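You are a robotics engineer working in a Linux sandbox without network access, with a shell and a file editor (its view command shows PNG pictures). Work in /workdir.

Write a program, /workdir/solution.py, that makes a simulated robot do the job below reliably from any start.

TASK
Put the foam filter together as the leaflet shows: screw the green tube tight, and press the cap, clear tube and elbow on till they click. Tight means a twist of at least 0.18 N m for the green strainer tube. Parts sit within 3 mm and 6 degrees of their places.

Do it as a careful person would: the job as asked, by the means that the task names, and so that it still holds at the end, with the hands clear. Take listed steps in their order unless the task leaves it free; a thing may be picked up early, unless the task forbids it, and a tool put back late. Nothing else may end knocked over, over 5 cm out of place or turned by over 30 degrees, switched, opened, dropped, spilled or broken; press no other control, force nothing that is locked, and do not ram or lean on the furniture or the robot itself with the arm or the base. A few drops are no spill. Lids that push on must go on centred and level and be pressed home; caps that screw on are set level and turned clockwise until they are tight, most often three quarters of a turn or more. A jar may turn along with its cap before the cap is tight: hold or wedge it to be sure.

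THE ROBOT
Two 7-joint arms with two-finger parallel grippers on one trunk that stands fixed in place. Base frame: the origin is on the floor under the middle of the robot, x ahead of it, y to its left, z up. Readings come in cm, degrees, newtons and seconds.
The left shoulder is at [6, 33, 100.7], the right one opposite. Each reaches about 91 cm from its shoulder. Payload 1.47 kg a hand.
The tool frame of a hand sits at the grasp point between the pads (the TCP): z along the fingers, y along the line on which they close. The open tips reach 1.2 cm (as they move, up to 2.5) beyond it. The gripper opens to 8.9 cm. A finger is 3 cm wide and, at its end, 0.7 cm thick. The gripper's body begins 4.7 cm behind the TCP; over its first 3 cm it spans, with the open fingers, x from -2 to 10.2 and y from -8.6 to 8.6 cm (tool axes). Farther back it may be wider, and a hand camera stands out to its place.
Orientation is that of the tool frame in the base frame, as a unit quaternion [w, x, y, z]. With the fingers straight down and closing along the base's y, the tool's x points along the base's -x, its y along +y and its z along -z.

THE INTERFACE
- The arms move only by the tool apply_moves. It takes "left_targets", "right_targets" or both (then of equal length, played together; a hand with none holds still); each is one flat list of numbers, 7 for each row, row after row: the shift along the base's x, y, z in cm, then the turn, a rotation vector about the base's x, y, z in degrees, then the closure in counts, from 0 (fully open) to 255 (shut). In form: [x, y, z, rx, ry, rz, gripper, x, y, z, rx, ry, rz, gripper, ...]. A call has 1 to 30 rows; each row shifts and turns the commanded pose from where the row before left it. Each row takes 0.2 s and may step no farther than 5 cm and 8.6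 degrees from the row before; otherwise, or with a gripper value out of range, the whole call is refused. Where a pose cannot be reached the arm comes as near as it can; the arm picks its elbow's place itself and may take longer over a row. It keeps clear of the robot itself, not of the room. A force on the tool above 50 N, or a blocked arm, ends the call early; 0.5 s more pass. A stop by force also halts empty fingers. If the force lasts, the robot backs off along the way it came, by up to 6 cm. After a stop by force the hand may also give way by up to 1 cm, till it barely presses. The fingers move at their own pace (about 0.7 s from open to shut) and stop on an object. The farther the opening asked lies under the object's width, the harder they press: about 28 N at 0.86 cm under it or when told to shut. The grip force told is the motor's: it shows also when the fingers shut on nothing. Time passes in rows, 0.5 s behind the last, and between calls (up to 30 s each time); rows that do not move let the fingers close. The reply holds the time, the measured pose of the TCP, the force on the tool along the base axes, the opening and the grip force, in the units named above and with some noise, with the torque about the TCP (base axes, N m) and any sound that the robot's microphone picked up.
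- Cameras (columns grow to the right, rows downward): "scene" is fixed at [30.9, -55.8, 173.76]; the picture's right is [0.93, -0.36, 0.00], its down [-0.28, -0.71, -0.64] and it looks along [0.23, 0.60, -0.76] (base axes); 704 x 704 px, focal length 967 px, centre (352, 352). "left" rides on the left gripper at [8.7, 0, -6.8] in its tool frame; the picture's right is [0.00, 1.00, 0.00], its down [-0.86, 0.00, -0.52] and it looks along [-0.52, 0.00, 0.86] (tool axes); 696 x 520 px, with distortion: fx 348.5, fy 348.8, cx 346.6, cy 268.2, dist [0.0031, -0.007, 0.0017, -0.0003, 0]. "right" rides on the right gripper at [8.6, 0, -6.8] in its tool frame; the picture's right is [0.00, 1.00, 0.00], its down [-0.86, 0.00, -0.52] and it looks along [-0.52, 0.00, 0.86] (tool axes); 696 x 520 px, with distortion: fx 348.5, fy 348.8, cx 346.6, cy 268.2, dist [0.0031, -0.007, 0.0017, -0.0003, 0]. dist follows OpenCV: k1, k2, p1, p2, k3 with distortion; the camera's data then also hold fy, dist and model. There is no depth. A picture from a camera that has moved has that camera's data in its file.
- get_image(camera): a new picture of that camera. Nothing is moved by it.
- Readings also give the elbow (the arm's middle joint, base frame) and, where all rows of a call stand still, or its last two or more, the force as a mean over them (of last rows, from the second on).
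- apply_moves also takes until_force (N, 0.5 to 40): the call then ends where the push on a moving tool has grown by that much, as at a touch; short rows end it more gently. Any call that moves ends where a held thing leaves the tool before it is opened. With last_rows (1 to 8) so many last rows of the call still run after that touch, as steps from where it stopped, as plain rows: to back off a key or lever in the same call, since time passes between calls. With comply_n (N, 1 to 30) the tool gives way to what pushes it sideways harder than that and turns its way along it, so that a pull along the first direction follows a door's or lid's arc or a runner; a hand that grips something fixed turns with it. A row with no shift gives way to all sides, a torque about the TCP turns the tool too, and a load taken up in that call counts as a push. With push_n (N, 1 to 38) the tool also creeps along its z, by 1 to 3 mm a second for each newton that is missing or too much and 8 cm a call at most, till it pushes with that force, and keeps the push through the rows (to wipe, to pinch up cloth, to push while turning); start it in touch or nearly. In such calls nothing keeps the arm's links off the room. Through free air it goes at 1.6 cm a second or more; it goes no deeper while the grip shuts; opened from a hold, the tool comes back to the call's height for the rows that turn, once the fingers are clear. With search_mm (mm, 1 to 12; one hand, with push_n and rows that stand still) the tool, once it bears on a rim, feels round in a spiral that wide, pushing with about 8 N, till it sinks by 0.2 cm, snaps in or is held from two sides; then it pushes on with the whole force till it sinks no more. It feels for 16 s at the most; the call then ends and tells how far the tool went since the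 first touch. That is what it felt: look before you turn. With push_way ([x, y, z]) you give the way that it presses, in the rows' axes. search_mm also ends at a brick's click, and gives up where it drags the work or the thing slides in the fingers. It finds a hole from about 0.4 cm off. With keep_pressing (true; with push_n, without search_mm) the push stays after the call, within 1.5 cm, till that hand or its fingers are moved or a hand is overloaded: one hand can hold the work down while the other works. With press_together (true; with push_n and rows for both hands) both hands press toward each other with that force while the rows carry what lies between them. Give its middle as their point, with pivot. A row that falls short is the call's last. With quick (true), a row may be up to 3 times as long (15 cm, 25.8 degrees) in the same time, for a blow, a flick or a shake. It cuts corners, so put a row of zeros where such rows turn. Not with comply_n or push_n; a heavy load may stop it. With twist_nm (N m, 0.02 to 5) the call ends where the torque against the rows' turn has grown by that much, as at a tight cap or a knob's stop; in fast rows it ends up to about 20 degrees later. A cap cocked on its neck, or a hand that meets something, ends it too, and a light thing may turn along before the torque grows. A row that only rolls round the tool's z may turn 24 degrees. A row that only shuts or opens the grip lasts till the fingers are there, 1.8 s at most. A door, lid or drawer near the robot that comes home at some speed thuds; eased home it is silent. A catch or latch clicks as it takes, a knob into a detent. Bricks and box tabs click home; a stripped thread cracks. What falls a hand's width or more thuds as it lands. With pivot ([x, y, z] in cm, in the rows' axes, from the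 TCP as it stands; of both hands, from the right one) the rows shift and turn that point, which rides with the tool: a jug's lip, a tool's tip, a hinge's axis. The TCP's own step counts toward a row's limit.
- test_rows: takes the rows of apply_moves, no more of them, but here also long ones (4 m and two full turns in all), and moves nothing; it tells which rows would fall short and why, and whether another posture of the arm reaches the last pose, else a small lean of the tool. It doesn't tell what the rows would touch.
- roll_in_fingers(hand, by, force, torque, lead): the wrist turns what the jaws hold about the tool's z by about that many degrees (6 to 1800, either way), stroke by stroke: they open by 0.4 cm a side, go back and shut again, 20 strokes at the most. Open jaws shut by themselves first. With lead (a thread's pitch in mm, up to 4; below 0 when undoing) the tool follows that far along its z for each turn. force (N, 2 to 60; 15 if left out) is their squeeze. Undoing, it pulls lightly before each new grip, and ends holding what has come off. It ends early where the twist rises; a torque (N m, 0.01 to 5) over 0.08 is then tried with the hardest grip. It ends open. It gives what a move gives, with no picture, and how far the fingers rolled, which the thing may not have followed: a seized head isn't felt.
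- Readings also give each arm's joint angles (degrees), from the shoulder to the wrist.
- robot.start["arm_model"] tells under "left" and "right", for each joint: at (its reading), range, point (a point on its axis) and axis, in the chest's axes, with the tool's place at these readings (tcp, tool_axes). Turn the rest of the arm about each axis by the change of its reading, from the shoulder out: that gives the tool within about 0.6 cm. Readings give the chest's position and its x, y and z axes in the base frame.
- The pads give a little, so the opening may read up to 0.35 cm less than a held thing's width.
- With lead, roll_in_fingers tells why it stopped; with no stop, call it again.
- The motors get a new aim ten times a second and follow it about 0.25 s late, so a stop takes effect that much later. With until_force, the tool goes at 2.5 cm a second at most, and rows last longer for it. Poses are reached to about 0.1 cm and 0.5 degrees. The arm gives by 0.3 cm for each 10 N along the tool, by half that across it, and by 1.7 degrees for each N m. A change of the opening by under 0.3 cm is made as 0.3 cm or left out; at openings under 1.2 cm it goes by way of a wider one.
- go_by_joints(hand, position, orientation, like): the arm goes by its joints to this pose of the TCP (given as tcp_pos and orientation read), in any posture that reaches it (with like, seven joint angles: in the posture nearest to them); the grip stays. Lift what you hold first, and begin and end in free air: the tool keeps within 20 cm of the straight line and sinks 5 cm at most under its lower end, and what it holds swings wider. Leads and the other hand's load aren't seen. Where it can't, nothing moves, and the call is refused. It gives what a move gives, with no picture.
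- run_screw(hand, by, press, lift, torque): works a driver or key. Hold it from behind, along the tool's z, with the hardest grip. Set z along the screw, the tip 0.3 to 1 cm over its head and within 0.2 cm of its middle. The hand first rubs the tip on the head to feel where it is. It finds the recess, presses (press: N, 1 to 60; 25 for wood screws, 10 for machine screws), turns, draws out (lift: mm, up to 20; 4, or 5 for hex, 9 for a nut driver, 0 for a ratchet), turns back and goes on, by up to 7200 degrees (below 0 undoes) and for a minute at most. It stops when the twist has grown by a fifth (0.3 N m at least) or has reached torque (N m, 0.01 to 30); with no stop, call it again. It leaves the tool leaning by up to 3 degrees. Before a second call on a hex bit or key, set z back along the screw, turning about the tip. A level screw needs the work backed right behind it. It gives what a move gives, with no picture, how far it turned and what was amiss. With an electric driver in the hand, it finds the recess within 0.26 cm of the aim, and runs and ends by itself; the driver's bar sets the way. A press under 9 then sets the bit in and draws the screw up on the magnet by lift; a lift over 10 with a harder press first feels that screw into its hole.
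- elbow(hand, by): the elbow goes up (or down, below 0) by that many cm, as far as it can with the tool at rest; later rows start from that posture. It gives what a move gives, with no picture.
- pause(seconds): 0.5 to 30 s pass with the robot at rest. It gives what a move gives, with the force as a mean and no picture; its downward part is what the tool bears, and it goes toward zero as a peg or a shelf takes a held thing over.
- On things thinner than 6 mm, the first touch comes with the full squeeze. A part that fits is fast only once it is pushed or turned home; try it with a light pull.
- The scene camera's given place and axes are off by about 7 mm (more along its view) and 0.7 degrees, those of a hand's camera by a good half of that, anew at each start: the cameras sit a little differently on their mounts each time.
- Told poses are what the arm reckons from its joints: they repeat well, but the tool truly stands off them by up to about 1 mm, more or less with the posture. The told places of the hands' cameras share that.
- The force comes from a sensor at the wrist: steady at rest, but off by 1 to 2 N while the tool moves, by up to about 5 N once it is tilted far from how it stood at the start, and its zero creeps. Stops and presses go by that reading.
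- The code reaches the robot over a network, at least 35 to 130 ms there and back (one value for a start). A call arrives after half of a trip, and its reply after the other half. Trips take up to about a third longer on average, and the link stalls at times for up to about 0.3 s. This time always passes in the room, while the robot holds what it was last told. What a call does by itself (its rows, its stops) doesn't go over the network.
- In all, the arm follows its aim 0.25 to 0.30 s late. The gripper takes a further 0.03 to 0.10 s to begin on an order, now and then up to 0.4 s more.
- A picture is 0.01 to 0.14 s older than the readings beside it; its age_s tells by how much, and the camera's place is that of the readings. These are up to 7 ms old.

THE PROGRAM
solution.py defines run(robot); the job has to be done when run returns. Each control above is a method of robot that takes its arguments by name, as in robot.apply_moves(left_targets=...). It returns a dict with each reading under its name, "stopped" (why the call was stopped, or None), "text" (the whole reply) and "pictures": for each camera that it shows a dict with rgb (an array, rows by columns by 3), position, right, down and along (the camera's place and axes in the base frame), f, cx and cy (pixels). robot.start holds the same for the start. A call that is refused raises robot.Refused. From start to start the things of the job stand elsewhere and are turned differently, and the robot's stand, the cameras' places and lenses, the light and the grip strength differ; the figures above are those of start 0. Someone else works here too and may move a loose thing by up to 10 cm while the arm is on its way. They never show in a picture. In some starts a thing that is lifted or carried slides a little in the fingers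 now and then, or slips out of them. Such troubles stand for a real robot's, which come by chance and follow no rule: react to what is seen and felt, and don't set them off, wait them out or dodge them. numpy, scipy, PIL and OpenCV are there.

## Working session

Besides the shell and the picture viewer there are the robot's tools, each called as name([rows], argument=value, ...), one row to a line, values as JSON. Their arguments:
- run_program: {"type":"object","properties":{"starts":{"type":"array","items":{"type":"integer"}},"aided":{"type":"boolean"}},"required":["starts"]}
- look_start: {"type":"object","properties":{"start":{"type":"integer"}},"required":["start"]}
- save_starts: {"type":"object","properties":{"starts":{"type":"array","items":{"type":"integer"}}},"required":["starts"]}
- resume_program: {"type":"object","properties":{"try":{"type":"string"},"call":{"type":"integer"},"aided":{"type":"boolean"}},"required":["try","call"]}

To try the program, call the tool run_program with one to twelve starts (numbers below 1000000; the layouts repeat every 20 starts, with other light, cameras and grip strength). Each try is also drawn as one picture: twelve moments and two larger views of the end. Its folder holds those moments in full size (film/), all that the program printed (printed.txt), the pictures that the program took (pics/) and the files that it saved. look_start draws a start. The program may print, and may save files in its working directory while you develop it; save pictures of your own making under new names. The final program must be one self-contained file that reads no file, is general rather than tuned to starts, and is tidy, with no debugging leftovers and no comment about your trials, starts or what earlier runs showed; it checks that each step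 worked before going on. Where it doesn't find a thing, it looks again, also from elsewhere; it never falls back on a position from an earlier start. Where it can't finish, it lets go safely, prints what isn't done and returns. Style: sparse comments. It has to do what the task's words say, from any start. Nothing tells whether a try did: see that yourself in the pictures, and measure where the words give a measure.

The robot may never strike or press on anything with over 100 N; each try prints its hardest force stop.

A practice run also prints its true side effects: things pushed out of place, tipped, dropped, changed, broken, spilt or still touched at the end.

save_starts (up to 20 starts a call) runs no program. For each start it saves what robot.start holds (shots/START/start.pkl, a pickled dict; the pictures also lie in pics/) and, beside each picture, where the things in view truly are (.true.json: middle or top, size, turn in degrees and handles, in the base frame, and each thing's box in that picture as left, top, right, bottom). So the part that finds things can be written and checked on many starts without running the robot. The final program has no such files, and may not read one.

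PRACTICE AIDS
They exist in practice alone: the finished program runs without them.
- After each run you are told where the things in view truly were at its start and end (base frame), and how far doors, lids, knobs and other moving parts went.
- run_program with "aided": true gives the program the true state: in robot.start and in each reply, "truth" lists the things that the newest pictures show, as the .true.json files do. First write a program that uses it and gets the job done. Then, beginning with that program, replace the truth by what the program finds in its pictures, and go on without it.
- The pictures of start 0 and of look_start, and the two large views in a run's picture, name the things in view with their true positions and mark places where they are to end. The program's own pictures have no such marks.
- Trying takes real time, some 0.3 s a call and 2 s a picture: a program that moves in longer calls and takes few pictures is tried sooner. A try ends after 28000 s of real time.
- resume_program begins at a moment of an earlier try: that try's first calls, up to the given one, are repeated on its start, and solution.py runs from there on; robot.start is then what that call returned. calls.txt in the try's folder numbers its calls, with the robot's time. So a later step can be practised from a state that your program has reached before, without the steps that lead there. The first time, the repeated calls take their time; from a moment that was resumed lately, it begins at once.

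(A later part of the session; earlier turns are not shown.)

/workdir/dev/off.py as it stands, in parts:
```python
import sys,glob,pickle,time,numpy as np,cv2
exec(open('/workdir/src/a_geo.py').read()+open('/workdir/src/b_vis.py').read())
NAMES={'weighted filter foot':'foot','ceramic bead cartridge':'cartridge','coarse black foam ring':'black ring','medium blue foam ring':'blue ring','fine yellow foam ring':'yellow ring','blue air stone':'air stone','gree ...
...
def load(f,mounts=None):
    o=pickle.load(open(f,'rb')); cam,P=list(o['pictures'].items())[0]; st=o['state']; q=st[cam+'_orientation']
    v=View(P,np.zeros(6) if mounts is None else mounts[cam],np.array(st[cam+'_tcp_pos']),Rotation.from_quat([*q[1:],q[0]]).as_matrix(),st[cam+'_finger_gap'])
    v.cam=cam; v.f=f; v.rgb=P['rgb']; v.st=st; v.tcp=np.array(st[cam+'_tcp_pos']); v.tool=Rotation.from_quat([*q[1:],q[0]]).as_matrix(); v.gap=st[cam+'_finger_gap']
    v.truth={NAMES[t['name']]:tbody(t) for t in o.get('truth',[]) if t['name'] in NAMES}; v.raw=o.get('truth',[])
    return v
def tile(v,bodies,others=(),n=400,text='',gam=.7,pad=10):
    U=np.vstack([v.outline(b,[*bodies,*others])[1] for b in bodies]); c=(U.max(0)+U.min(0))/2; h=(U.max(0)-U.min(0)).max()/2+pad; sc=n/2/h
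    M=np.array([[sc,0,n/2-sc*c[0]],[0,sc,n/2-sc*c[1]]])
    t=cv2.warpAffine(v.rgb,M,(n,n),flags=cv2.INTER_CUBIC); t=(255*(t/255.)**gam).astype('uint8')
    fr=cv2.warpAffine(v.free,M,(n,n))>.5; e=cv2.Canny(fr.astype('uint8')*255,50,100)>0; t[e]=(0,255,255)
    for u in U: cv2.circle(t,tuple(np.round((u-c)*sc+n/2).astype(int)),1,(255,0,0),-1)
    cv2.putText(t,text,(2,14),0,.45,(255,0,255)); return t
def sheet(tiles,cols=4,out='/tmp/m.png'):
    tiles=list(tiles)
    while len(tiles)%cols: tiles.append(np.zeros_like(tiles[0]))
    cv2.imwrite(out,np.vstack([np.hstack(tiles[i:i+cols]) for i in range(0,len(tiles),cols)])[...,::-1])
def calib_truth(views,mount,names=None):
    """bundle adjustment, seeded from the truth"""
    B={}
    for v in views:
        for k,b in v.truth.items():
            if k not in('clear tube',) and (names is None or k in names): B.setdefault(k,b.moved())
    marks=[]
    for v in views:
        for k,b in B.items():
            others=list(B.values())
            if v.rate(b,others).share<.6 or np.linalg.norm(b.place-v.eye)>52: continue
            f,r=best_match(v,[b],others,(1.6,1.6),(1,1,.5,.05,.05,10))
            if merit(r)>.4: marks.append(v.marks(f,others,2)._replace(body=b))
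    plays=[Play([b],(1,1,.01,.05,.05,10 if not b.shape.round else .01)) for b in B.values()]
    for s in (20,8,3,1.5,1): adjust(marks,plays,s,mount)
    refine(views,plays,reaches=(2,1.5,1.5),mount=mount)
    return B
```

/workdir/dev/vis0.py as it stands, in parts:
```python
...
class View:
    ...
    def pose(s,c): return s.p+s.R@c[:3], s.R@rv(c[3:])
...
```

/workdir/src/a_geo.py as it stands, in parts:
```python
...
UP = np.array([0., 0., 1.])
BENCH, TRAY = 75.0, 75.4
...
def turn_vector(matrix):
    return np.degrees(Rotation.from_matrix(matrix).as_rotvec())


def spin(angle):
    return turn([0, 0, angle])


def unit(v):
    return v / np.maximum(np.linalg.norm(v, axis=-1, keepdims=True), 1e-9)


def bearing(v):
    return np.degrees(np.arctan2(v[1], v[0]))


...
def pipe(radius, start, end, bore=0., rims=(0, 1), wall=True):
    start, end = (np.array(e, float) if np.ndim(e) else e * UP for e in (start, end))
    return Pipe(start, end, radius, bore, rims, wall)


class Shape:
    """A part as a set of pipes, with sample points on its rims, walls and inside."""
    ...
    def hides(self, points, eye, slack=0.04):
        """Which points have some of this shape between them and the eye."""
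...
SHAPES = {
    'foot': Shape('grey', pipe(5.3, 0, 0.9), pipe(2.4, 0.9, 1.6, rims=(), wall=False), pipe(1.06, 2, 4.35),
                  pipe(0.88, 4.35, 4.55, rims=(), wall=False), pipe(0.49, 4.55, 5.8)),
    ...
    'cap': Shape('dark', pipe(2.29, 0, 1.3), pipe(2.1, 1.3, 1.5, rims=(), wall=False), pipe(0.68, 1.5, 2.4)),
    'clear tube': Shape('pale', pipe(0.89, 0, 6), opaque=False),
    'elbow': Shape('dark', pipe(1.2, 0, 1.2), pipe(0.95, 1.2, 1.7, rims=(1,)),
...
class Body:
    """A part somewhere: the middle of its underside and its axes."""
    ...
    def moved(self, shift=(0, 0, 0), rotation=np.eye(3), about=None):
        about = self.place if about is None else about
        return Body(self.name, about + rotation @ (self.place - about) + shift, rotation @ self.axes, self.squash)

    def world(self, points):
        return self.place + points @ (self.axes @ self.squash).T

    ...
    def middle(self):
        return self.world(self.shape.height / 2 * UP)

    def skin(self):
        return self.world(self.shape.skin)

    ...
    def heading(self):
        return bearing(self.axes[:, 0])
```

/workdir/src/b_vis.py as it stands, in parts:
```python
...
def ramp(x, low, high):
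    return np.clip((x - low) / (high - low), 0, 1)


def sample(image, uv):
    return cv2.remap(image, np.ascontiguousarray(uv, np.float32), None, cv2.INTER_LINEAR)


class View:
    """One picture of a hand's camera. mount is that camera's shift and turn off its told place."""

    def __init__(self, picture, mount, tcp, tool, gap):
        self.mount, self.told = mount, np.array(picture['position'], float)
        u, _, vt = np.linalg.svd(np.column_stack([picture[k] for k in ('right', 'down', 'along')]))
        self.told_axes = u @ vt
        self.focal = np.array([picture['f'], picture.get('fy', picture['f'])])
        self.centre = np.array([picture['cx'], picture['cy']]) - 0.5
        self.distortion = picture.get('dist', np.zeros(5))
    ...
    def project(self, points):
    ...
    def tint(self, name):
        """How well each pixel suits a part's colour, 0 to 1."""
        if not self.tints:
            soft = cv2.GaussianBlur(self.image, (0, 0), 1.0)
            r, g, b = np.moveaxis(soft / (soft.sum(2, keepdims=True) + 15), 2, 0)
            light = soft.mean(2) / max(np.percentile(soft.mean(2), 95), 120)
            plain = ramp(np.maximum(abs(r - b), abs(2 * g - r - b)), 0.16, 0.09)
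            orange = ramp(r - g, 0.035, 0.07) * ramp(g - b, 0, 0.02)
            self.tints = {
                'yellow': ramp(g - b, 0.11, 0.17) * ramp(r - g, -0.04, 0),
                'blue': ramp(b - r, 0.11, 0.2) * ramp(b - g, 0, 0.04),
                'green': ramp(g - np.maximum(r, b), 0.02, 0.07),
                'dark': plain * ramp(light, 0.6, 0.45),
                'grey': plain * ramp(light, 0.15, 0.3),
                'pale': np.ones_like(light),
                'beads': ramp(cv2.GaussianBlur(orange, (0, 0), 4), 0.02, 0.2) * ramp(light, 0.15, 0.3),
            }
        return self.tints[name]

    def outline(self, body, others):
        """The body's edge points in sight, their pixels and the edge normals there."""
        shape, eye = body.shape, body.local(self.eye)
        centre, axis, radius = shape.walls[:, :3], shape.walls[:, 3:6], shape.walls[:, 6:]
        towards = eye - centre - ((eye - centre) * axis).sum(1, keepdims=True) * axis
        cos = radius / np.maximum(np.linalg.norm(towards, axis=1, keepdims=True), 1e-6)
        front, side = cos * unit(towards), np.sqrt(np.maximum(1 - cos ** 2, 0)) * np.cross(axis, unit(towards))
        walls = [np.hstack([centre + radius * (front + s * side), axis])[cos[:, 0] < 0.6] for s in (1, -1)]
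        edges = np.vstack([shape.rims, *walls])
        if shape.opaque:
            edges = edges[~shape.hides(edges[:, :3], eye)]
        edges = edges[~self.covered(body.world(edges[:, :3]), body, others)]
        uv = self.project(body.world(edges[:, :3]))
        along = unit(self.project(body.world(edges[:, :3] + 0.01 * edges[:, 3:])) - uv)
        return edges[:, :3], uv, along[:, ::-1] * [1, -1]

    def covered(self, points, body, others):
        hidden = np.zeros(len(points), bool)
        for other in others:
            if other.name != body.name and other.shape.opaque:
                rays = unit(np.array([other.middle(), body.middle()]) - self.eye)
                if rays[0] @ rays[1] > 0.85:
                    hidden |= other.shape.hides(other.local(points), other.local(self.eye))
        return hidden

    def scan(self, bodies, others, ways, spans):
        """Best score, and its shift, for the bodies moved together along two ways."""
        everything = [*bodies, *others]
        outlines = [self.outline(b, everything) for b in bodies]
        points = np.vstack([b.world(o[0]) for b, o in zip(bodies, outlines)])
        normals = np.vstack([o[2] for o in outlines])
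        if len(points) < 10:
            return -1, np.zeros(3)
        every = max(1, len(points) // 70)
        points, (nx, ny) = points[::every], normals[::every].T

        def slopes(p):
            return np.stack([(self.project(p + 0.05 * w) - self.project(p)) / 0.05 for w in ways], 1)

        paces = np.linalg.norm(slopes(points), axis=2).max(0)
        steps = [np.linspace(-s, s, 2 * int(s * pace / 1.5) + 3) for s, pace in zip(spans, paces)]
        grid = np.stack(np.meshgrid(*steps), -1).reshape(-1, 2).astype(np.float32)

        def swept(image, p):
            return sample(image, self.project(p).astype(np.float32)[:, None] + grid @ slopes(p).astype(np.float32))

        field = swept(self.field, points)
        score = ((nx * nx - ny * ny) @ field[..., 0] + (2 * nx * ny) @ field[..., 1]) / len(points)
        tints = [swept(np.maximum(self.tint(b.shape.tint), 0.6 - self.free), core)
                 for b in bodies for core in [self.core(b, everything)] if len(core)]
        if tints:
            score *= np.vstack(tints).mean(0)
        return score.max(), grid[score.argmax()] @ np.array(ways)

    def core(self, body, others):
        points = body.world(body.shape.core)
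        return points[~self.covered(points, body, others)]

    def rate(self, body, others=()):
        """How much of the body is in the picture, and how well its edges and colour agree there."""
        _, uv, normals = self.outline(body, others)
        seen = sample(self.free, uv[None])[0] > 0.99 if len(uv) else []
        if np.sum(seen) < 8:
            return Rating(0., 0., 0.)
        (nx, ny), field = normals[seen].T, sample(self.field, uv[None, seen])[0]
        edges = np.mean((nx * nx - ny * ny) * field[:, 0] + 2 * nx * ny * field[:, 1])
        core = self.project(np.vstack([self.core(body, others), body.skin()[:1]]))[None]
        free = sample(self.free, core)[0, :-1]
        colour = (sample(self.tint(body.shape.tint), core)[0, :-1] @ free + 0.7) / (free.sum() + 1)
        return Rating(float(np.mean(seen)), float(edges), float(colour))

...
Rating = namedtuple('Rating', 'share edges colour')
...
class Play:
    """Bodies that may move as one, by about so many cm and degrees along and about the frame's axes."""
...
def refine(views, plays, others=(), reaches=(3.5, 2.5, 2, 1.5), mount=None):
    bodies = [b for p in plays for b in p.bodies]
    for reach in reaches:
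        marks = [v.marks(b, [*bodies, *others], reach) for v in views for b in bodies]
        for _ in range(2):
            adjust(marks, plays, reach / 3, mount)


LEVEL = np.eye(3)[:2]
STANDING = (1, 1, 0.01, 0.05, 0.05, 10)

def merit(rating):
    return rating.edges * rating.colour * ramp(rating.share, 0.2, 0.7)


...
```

View /tmp/m.png

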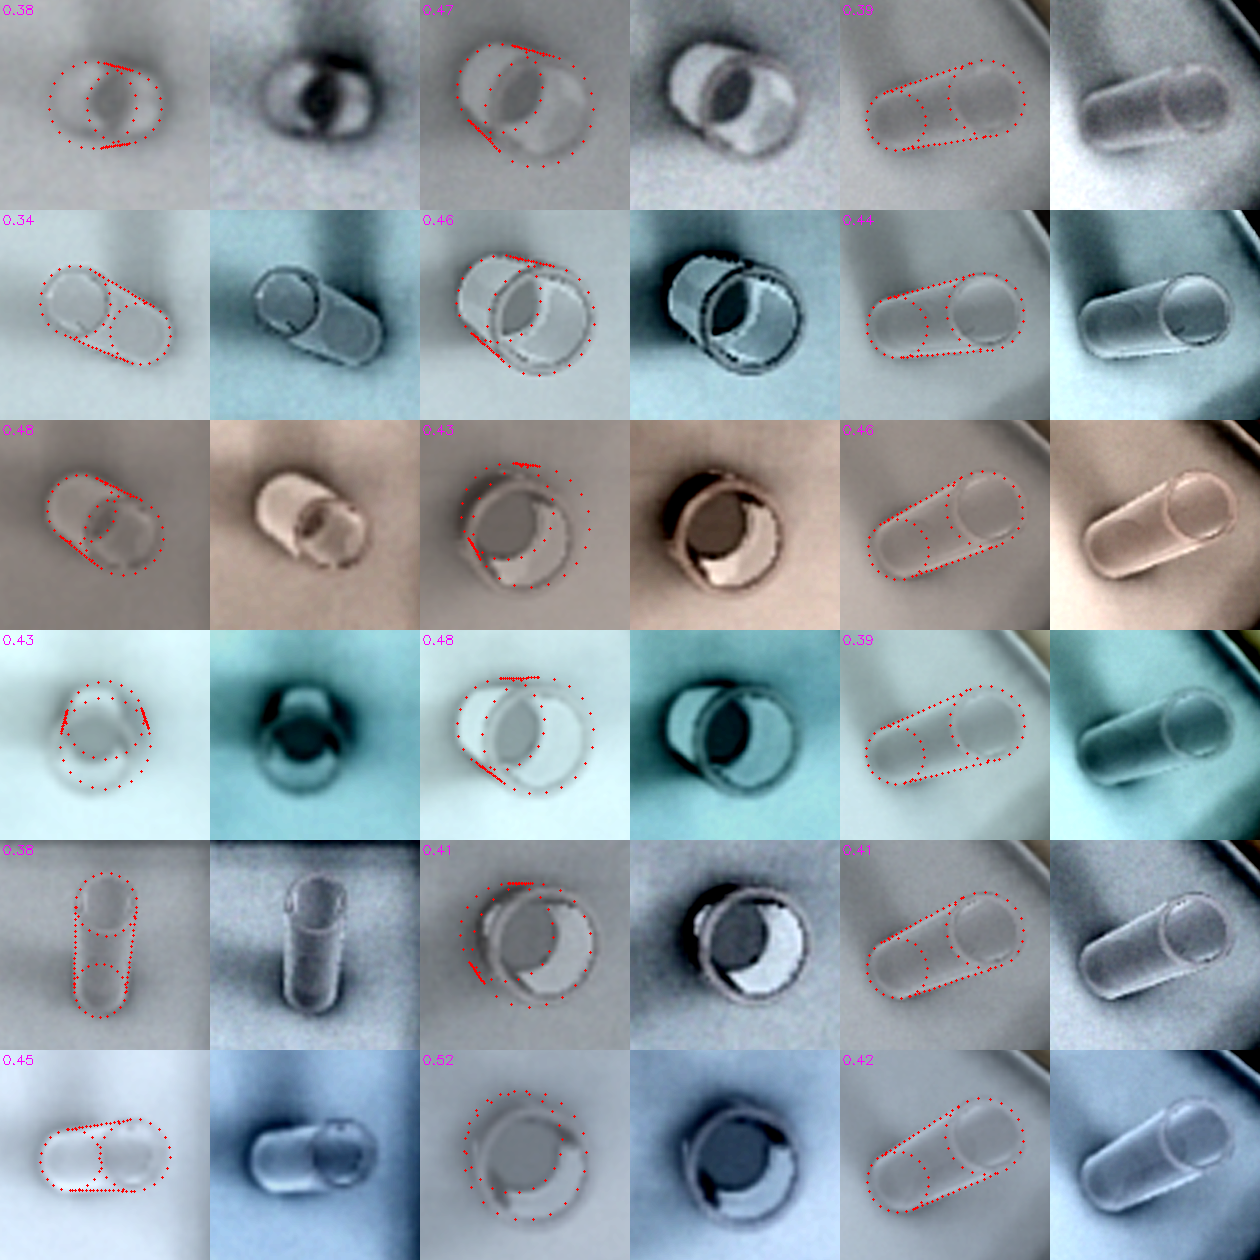

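```bash
cd /workdir && python3 - <<'EOF'
import re
s=open('src/a_geo.py').read()
s=s.replace("pipe(0.89, 0, 6), opaque=False","pipe(0.89, 0, 6, 0.72), opaque=False")
open('src/a_geo.py','w').write(s)
s=open('src/b_vis.py').read()
a=s.index("        if shape.opaque:\n"); b=s.index("    def covered(")
s=s[:a]+'''        edges = edges[~shape.hides(edges[:, :3], eye)]
        edges = edges[~self.covered(body.world(edges[:, :3]), body, others)]
        uv = self.project(body.world(edges[:, :3]))
        along = self.project(body.world(edges[:, :3] + 0.01 * edges[:, 3:])) - uv
        # Edges seen end on keep fewer of their points.
        stretch = np.linalg.norm(along, axis=1) * np.linalg.norm(eye - edges[:, :3], axis=1) / self.focal[0]
        kept = np.arange(len(uv)) * 0.618 % 1 < stretch / 0.007
        return edges[kept, :3], uv[kept], unit(along[kept])[:, ::-1] * [1, -1]

'''+s[b:]
a=s.index("    def scan(self"); b=s.index("    def core(")
s=s[:a]+'''    def slopes(self, points, ways):
        return np.stack([(self.project(points + 0.05 * w) - self.project(points)) / 0.05 for w in ways], 1)

    def scores(self, bodies, others, ways, grid):
        """Agreement of edges and colour for the bodies shifted together by each grid step along the ways."""
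        def swept(image, p):
            slopes = self.slopes(p, ways).astype(np.float32)
            return sample(image, self.project(p).astype(np.float32)[:, None] + grid @ slopes)

        everything = [*bodies, *others]
        outlines = [self.outline(b, everything) for b in bodies]
        points = np.vstack([b.world(o[0]) for b, o in zip(bodies, outlines)])
        if len(points) < 10:
            return np.zeros(len(grid))
        every = max(1, len(points) // 70)
        nx, ny = np.vstack([o[2] for o in outlines])[::every].T
        field = swept(self.field, points[::every])
        edges = ((nx * nx - ny * ny) @ field[..., 0] + (2 * nx * ny) @ field[..., 1]) / len(nx)
        tints = [swept(self.tint(b.shape.tint), core) for b in bodies for core in [self.core(b, everything)] if len(core)]
        return edges * (np.vstack(tints).mean(0) if tints else 1)

'''+s[b:]
s=s.replace("'pale': np.ones_like(light),","'pale': plain * ramp(light, 0.15, 0.3),").replace("                'pale': plain * ramp(light, 0.15, 0.3),\n","")
s=s.replace("orange = ramp(r - g, 0.035, 0.07) * ramp(g - b, 0, 0.02)","orange = ramp(r - g, 0.025, 0.055) * ramp(g - b, 0, 0.02) * ramp(g - b, 0.16, 0.12)")
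s=s.replace("0.02, 0.2) * ramp(light, 0.15, 0.3),","0.02, 0.2) * ramp(light, 0.15, 0.3) * ramp(g - b, 0.18, 0.13),")
s=s.replace("        return self.tints[name]","            self.tints = {k: np.where(self.free > 0, v, 0.6).astype(np.float32) for k, v in self.tints.items()}\n        return self.tints[name]")
a=s.index("def merit(")
s=s[:a]+'''def rate(views, body, others=()):
    """Mean rating over the views that show enough of the body."""
    ratings = np.array([v.rate(body, others) for v in views])
    weights = ramp(ratings[:, 0], 0.2, 0.7) + 1e-6
    return Rating(ratings[:, 0].max(), *(weights @ ratings[:, 1:] / weights.sum()))


def merit(rating):
    return rating.edges * rating.colour * ramp(rating.share, 0.2, 0.7)


def scan(views, bodies, others, spans, ways=LEVEL):
    """The best score within spans along two ways, and the shift that gives it."""
    paces = np.max([np.linalg.norm(v.slopes(bodies[-1].skin(), ways), axis=2).max(0) for v in views], 0)
    steps = [np.linspace(-s, s, 2 * int(min(s * pace / 1.5, 40)) + 3) for s, pace in zip(spans, paces)]
    grid = np.stack(np.meshgrid(*steps), -1).reshape(-1, 2).astype(np.float32)
    scores = sum(v.scores(bodies, others, ways, grid) for v in views)
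    return scores.max(), grid[scores.argmax()] @ np.array(ways)


def best_match(views, seeds, others, spans, spread=STANDING, frame=np.eye(3), ways=LEVEL, keep=3, allowed=None):
    """Searches round each seed; gives the best fitted body and its rating."""
    scans = sorted(((*scan(views, [s], others, spans, ways), s) for s in seeds), key=lambda s: -s[0])
    bodies = [seed.moved(shift) for _, shift, seed in scans]
    found = []
    for body in [b for b in bodies if allowed is None or allowed(b)][:keep]:
        refine(views, [Play([body], spread, frame)], others)
        found.append((body, rate(views, body, others)))
    return max(found, key=lambda f: merit(f[1]), default=(None, Rating(0., 0., 0.)))


def sweep(views, poses, others, around, radius, **more):
    """Looks for a part in each of these poses all over the bench within radius of a place."""
    view = views[0]
    span = 0.06 * (view.eye[2] - BENCH)
    steps = np.arange(-np.ceil(radius / span / 2), np.ceil(radius / span / 2) + 1) * 2 * span
    places = np.array([(around[0] + x, around[1] + y, poses[0].middle()[2]) for x in steps for y in steps])
    size = int(2 * span * view.focal[0] / (view.eye[2] - BENCH)) + 9
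    coloured = cv2.dilate(view.tint(poses[0].shape.tint) * view.free, np.ones((size, size)))
    places = places[sample(coloured, view.project(places)[None])[0] > 0.5]
    seeds = [pose.moved([*(place - pose.middle())[:2], 0]) for place in places for pose in poses]

    def vacant(body):
        return all(np.linalg.norm((body.middle() - o.middle())[:2]) > o.shape.radii[0] for o in others if o.name != body.name)

    return best_match(views, seeds, others, (span, span), keep=6, allowed=vacant, **more)
'''
open('src/b_vis.py','w').write(s)
s=open('src/a_geo.py').read()
s=s.replace("Shape('pale'","Shape('grey'")
open('src/a_geo.py','w').write(s)
s=open('dev/off.py').read()
s=s.replace("best_match(v,","best_match([v],")
open('dev/off.py','w').write(s)
EOF
cat > /tmp/t1.py <<'EOF'
exec(open('/workdir/dev/off.py').read())
tiles=[]; MM=pickle.load(open('/tmp/mounts.pkl','rb'))
for d in sorted(glob.glob('runs/010_*')):
    for f in sorted(glob.glob(d+'/*survey*')):
        v=load(f); found=[]
        names=['foot','black ring','blue ring','yellow ring','cartridge'] if v.cam=='left' else ['green tube','air stone','cap','elbow','clear tube']
        for k in names:
            t=time.time()
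            poses=[Body(k,[0,0,BENCH if k=='foot' else TRAY],spin(a)) for a in (range(0,360,30) if k=='elbow' else [0])]
            V=[v]
            if k=='clear tube': V=[load(g,MM[d]) for g in sorted(glob.glob(d+'/*right*'))[:3]]
            b,r=sweep(V,poses,found,[62,20 if v.cam=='left' else -20],28,spread=(1,1,.01 if len(V)>1 else .5,.05,.05,10))
            T=v.truth.get(k)
            print(d[9:],k,np.array(r),(b.place-T.place) if T else None,'%.0f'%(b.heading()-T.heading()) if k=='elbow' and T else '','%.1fs'%(time.time()-t))
            if k=='clear tube':
                print('   ',[np.array(x.rate(b)) for x in V]); b2,r2=sweep(V,poses,found+[Body('foot',b.place)],[62,-20],28); print('    second',np.array(r2),b2.place)
            found.append(b); tiles.append(tile(V[len(V)//2],[b],n=190,text=k))
sheet(tiles,10)
EOF
python3 /tmp/t1.py
```

```text
start1 foot [1.   0.66 0.97] [ 0.33 -0.93  0.19]  0.4s
start1 black ring [1.   0.79 0.99] [ 0.02 -0.92  0.12]  0.3s
start1 blue ring [1.   0.95 0.99] [-0.08 -0.92  0.16]  0.0s
start1 yellow ring [1.   0.97 0.99] [ 0.   -0.75  0.15]  0.1s
start1 cartridge [1.   0.54 0.99] [-0.35 -1.19  0.03]  0.4s
start1 green tube [1.   0.79 0.99] [-0.4   0.08 -0.2 ]  0.1s
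start1 air stone [1.   0.78 0.91] [-0.35 -0.08 -0.04]  0.0s
start1 cap [0.73 0.68 0.98] [-0.47  0.01 -0.11]  0.3s
start1 elbow [1.   0.65 0.99] [-0.38 -0.18 -0.21] -1 3.4s
start1 clear tube [1.   0.43 0.99] [-0.02 -0.05  0.  ]  2.6s
    [array([1.  , 0.41, 0.99]), array([1.  , 0.49, 0.99]), array([1.  , 0.4 , 0.99])]
    second [1.   0.24 0.99] [63.31 -6.02 75.4 ]
start11 foot [1.   0.75 0.9 ] [-0.5  -0.01  0.26]  0.4s
start11 black ring [1.   0.71 0.99] [-0.4   0.04  0.11]  0.3s
start11 blue ring [1.   0.89 0.99] [-0.39  0.05  0.16]  0.0s
start11 yellow ring [1.   0.92 0.99] [-0.36  0.05  0.  ]  0.1s
start11 cartridge [1.   0.45 0.99] [-0.43  0.04  0.35]  0.2s
start11 green tube [1.   0.73 0.99] [ 0.11 -0.27 -0.09]  0.1s
start11 air stone [1.   0.68 0.98] [ 0.15 -0.32 -0.01]  0.0s
start11 cap [1.   0.61 0.99] [ 0.08 -0.18 -0.29]  0.3s
start11 elbow [1.   0.62 0.98] [ 0.07 -0.28 -0.05] 1 3.5s
start11 clear tube [1.   0.42 0.99] [ 0.08  0.01 -0.  ]  2.4s
    [array([1.  , 0.33, 0.99]), array([1.  , 0.47, 0.99]), array([1.  , 0.45, 0.99])]
    second [1.   0.29 0.99] [68.36  3.97 75.4 ]
start14 foot [1.   0.69 0.97] [ 0.59 -0.12 -0.16]  0.4s
start14 black ring [0.54 0.74 0.98] [ 0.84 -0.16 -0.16]  0.3s
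start14 blue ring [1.   0.93 0.99] [ 0.77 -0.3  -0.5 ]  0.1s
start14 yellow ring [1.   0.91 0.99] [ 0.68 -0.32 -0.48]  0.1s
start14 cartridge [1.   0.54 0.99] [ 0.8  -0.33  0.02]  0.3s
start14 green tube [1.   0.83 0.99] [-0.23 -0.3  -0.38]  0.0s
start14 air stone [1.   0.73 0.77] [-0.17 -0.24 -0.08]  0.0s
start14 cap [1.   0.61 0.99] [-0.16 -0.25 -0.36]  0.3s
start14 elbow [1.   0.53 0.99] [-0.16 -0.18 -0.17] 1 3.5s
start14 clear tube [1.   0.49 0.97] [ 7.05 29.3   0.  ]  2.3s
    [array([1.  , 0.46, 0.98]), array([0.54, 0.52, 0.97]), array([0., 0., 0.])]
    second [1.   0.54 0.98] [59.16 -1.54 75.4 ]
start16 foot [1.   0.76 0.99] [0.18 0.83 0.15]  0.4s
start16 black ring [1.   0.84 0.99] [ 0.09  0.61 -0.14]  0.3s
start16 blue ring [1.   0.93 0.99] [ 0.06  0.7  -0.08]  0.1s
start16 yellow ring [1.   0.99 0.99] [0.07 0.78 0.  ]  0.1s
start16 cartridge [1.   0.62 0.98] [ 0.31  0.6  -0.19]  0.3s
start16 green tube [1.   0.82 0.99] [0.04 0.02 0.06]  0.1s
start16 air stone [1.   0.69 0.98] [-0.07 -0.12 -0.04]  0.0s
start16 cap [1.   0.62 0.99] [-0.13 -0.06 -0.03]  0.3s
start16 elbow [1.   0.67 0.99] [-0.18 -0.21 -0.12] -0 3.3s
start16 clear tube [1.   0.42 0.99] [ 6.48 25.11 -0.  ]  2.7s
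    [array([1.  , 0.52, 0.99]), array([0.58, 0.29, 0.99]), array([0., 0., 0.])]
    second [1.   0.36 0.99] [ 52.4  -29.31  75.4 ]
start2 foot [1.   0.5  0.98] [-0.42  0.58 -0.45]  0.4s
start2 black ring [1.   0.73 0.99] [-0.09  0.07 -0.68]  0.3s
start2 blue ring [1.   0.91 0.99] [-0.1  -0.05 -0.65]  0.0s
start2 yellow ring [1.   0.84 0.99] [-0.4   0.14 -0.44]  0.0s
start2 cartridge [1.   0.54 0.99] [-0.45 -0.04 -0.25]  0.3s
start2 green tube [1.   0.76 0.99] [ 0.43  0.24 -0.02]  0.1s
start2 air stone [1.   0.71 0.98] [0.4  0.19 0.  ]  0.0s
start2 cap [1.   0.65 0.99] [ 0.33  0.22 -0.04]  0.3s
start2 elbow [1.   0.68 0.99] [ 0.37  0.13 -0.15] 1 3.4s
start2 clear tube [1.   0.37 0.99] [-0.1  -0.04 -0.  ]  2.1s
    [array([1.  , 0.39, 0.99]), array([1.  , 0.3 , 0.99]), array([1.  , 0.42, 0.99])]
    second [1.   0.22 0.99] [ 46.27 -23.05  75.4 ]
start9 foot [0.61 0.81 0.99] [-0.01  0.36  0.01]  0.4s
start9 black ring [1.   0.88 0.99] [-0.11  0.14 -0.32]  0.3s
start9 blue ring [1.   0.98 0.99] [-0.02  0.22 -0.17]  0.0s
start9 yellow ring [1.   0.99 0.99] [-0.    0.24 -0.22]  0.1s
start9 cartridge [1.   0.62 0.99] [-0.14  0.2   0.25]  0.4s
start9 green tube [1.   0.82 0.99] [ 0.06  0.2  -0.1 ]  0.0s
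start9 air stone [1.   0.72 0.98] [0.07 0.11 0.02]  0.0s
start9 cap [1.   0.69 0.99] [-0.    0.24 -0.08]  0.3s
start9 elbow [1.   0.61 0.99] [-0.08  0.09 -0.15] 1 3.3s
start9 clear tube [1.   0.4  0.99] [-0.04  0.03 -0.  ]  2.4s
    [array([1.  , 0.4 , 0.99]), array([1.  , 0.39, 0.99]), array([1.  , 0.41, 0.99])]
    second [1.   0.3  0.99] [ 63.22 -12.08  75.4 ]
```

View /tmp/m.png

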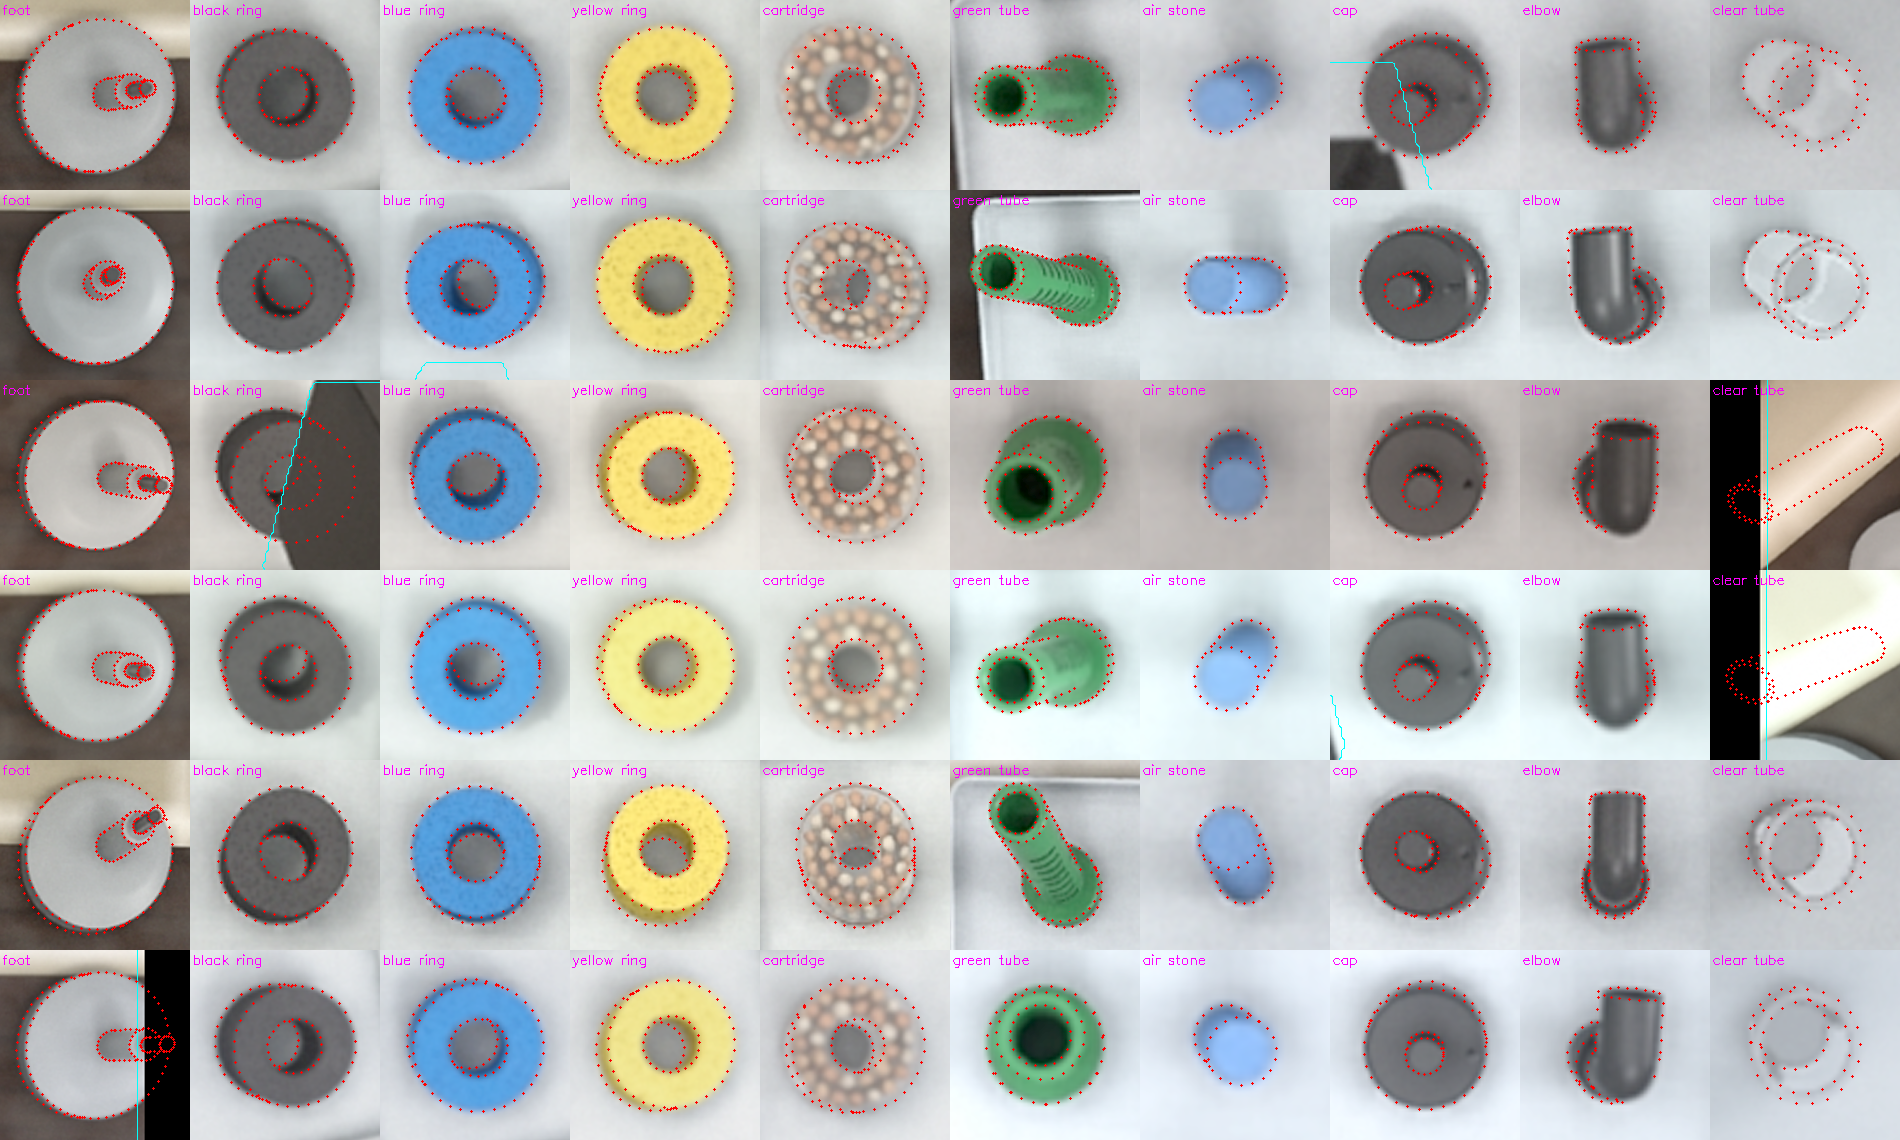

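```bash
cd /workdir && python3 - <<'EOF'
s=open('src/b_vis.py').read()
s=s.replace('''class View:
''','''def agreement(field, normals):
    """Mean match of the edge field with the normals, every direction counting about the same."""
    nx, ny = normals.T
    weights = 1 / (((normals @ normals.T) ** 16).sum(1) + len(normals) / 15)
    return (weights * (nx * nx - ny * ny) @ field[..., 0] + weights * 2 * nx * ny @ field[..., 1]) / weights.sum()


class View:
''')
s=s.replace('''        nx, ny = np.vstack([o[2] for o in outlines])[::every].T
        field = swept(self.field, points[::every])
        edges = ((nx * nx - ny * ny) @ field[..., 0] + (2 * nx * ny) @ field[..., 1]) / len(nx)
''','''        edges = agreement(swept(self.field, points[::every]), np.vstack([o[2] for o in outlines])[::every])
''')
s=s.replace('''        (nx, ny), field = normals[seen].T, sample(self.field, uv[None, seen])[0]
        edges = np.mean((nx * nx - ny * ny) * field[:, 0] + 2 * nx * ny * field[:, 1])
''','''        edges = agreement(sample(self.field, uv[None, seen])[0], normals[seen])
''')
s=s.replace('''    weights = ramp(ratings[:, 0], 0.2, 0.7) + 1e-6
    return Rating(ratings[:, 0].max(), *''','''    weights = ramp(ratings[:, 0], 0.2, 0.7) + 1e-6
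    return Rating(ratings[:, 0].mean(), *''')
open('src/b_vis.py','w').write(s)
EOF
python3 /tmp/t1.py | grep -A2 "clear"; cat > /tmp/t3.py <<'EOF'
exec(open('/workdir/dev/off.py').read())
M={'left':np.zeros(6),'right':np.zeros(6)}
for h in M:
    V=[load(f,M) for f in sorted(glob.glob('runs/003*/snap*'))[:19] if h in f]
    B=calib_truth(V,M[h]); print(h,M[h])
pickle.dump(M,open('/tmp/m13.pkl','wb'))
K={'cart':'cartridge','green':'green tube','blk':'black ring','blu':'blue ring','yel':'yellow ring','stone':'air stone','cap':'cap','clear':'clear tube','elb':'elbow'}
tiles=[]
for f in sorted(glob.glob('runs/004*/snap*')+glob.glob('runs/008*/snap*')):
    w=f[:-4].split('_')
    if w[-1] not in('pre','held','over'): continue
    v=load(f,M); k=K[w[-2]]; T=v.truth[k]; fr=spin(bearing(v.tool[:,0])); s=T.moved()
    if w[-1]!='pre' and 'ring' in k:
        y=v.tool[:,1]; s.squash=np.eye(3)-(1-(v.gap+.05)/5.56)*np.outer(y,y)
    if w[-1]=='pre': b,r=best_match([v],[s],[],(1,1))
    else: b,r=best_match([v],[s],[],(1,1),(.3,.1,.3,1,5,1),fr,[fr[:,0],UP])
    print(k,w[-1],np.array(r),(b.place-T.place)@fr,turn_vector(b.axes@T.axes.T)@fr,'gap',v.gap,[t['tilt'] for t in v.raw if NAMES.get(t['name'])==k])
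    tiles.append(tile(v,[b],n=320,text=k+' '+w[-1],pad=20))
sheet(tiles,6)
EOF
python3 /tmp/t3.py
```

```text
start1 clear tube [1.   0.43 0.99] [-0.02 -0.05  0.  ]  2.8s
    [array([1.  , 0.41, 0.99]), array([1.  , 0.49, 0.99]), array([1.  , 0.39, 0.99])]
    second [0.67 0.25 0.99] [59.55  1.58 75.4 ]
--
start11 clear tube [1.   0.4  0.99] [ 0.08  0.01 -0.  ]  3.0s
    [array([1.  , 0.31, 0.99]), array([1.  , 0.48, 0.99]), array([1.  , 0.42, 0.99])]
    second [1.   0.19 0.97] [ 54.43 -18.58  75.4 ]
--
start14 clear tube [1.   0.39 0.99] [ 0.02  0.01 -0.  ]  3.3s
    [array([1.  , 0.4 , 0.99]), array([1.  , 0.37, 0.99]), array([1.  , 0.4 , 0.99])]
    second [0.76 0.29 0.73] [ 60.93 -15.53  75.4 ]
--
start16 clear tube [1.   0.37 0.99] [-0.1   0.09 -0.  ]  3.1s
    [array([1.  , 0.21, 0.99]), array([1.  , 0.46, 0.99]), array([1.  , 0.42, 0.99])]
    second [1.   0.22 0.99] [ 55.18 -16.87  75.4 ]
--
start2 clear tube [1.   0.35 0.99] [-0.1  -0.04 -0.  ]  2.2s
    [array([1.  , 0.36, 0.99]), array([1.  , 0.3 , 0.99]), array([1.  , 0.4 , 0.99])]
    second [0.74 0.22 0.99] [74.36 -3.92 75.4 ]
--
start9 clear tube [1.   0.38 0.99] [-0.04  0.03 -0.  ]  2.5s
    [array([1.  , 0.38, 0.99]), array([1.  , 0.39, 0.99]), array([1.  , 0.38, 0.99])]
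    second [0.87 0.25 0.99] [ 66.09 -26.44  75.4 ]
left [ 0.19  0.45  0.81  0.1  -0.16  0.08]
right [ 0.08 -0.3  -0.17  0.14  0.3   0.38]
cartridge pre [1.   0.71 0.97] [ 0.11  0.01 -0.  ] [-0.    0.   -0.19] gap 7.6 [0]
cartridge held [0.83 0.58 0.8 ] [0.13 0.   0.08] [0.   0.61 0.  ] gap 5.47 [0]
cartridge over [0.84 0.68 0.78] [ 0.12  0.02 -0.03] [ 0.05  0.37 -0.  ] gap 5.47 [0]
green tube pre [1.   0.86 0.99] [ 0.15 -0.03 -0.  ] [ 0.   -0.    1.28] gap 4.45 [0]
green tube held [0.63 0.9  0.97] [ 0.07 -0.08 -0.02] [ 0.03 -0.09 -0.  ] gap 2.37 [0]
green tube over [0.63 0.72 0.99] [ 0.11 -0.04 -0.05] [-0.08 -0.09 -0.  ] gap 2.37 [0]
black ring pre [1.   0.81 0.99] [ 0.13 -0.01  0.  ] [-0.    0.    4.61] gap 7.52 [0]
black ring held [0.87 0.84 0.99] [ 0.1  -0.08 -0.01] [-0.01  1.98  0.07] gap 5.31 [0]
black ring over [0.87 0.81 0.99] [0.04 0.03 0.07] [-0.03  2.53  0.06] gap 5.31 [0]
blue ring pre [1.   0.9  0.99] [ 0.22 -0.05  0.  ] [0.   0.   6.37] gap 7.65 [0]
blue ring held [0.88 0.86 0.99] [ 0.16 -0.05  0.1 ] [0.02 2.13 0.07] gap 5.15 [0]
blue ring over [0.87 0.83 0.99] [0.21 0.05 0.24] [-0.11 -0.41  0.05] gap 5.15 [0]
yellow ring pre [1.   0.88 0.99] [ 0.2  -0.08  0.  ] [ 0.    0.   -3.91] gap 7.6 [0]
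yellow ring held [0.88 0.86 0.99] [0.14 0.03 0.11] [-0.13  2.09  0.35] gap 4.93 [0]
yellow ring over [0.88 0.81 0.99] [0.15 0.04 0.13] [0.24 1.39 0.18] gap 4.93 [0]
air stone pre [1.   0.79 0.98] [ 0.07 -0.02  0.  ] [-0.   -0.   -0.01] gap 3.36 [0]
air stone held [0.61 0.77 0.98] [ 0.11 -0.03 -0.33] [-0.05 -0.3  -0.  ] gap 1.44 [0]
air stone over [0.58 0.76 0.98] [ 0.18 -0.01  0.06] [ 0.02  0.28 -0.  ] gap 1.44 [0]
cap pre [1.   0.72 0.99] [ 0.16 -0.03 -0.  ] [ 0.   -0.    1.06] gap 6.64 [0]
cap held [0.88 0.61 0.99] [ 0.11  0.01 -0.07] [ 0.06 -0.19  0.  ] gap 4.51 [0]
cap over [0.9  0.58 0.99] [ 0.13 -0.03 -0.38] [-0.22 -1.14 -0.  ] gap 4.51 [1]
clear tube pre [1.   0.48 0.99] [ 0.13 -0.12 -0.  ] [ 0.   0.  -0.6] gap 3.84 [0]
clear tube held [0.62 0.31 0.99] [ 0.05 -0.01 -0.4 ] [-0.08  0.28  0.  ] gap 1.79 [0]
clear tube over [0.63 0.8  0.57] [ 0.08 -0.02  0.02] [-0.27  0.08  0.  ] gap 1.79 [0]
elbow pre [1.   0.62 0.99] [ 0.13 -0.02  0.  ] [-0.    0.    1.27] gap 4.4 [0]
elbow held [0.75 0.64 0.98] [-0.07 -0.01 -0.35] [ 0.14  2.26 -0.04] gap 2.37 [1]
elbow over [0.71 0.43 0.99] [ 0.04 -0.01  0.02] [-0.18 -0.33  0.34] gap 2.37 [0]
```

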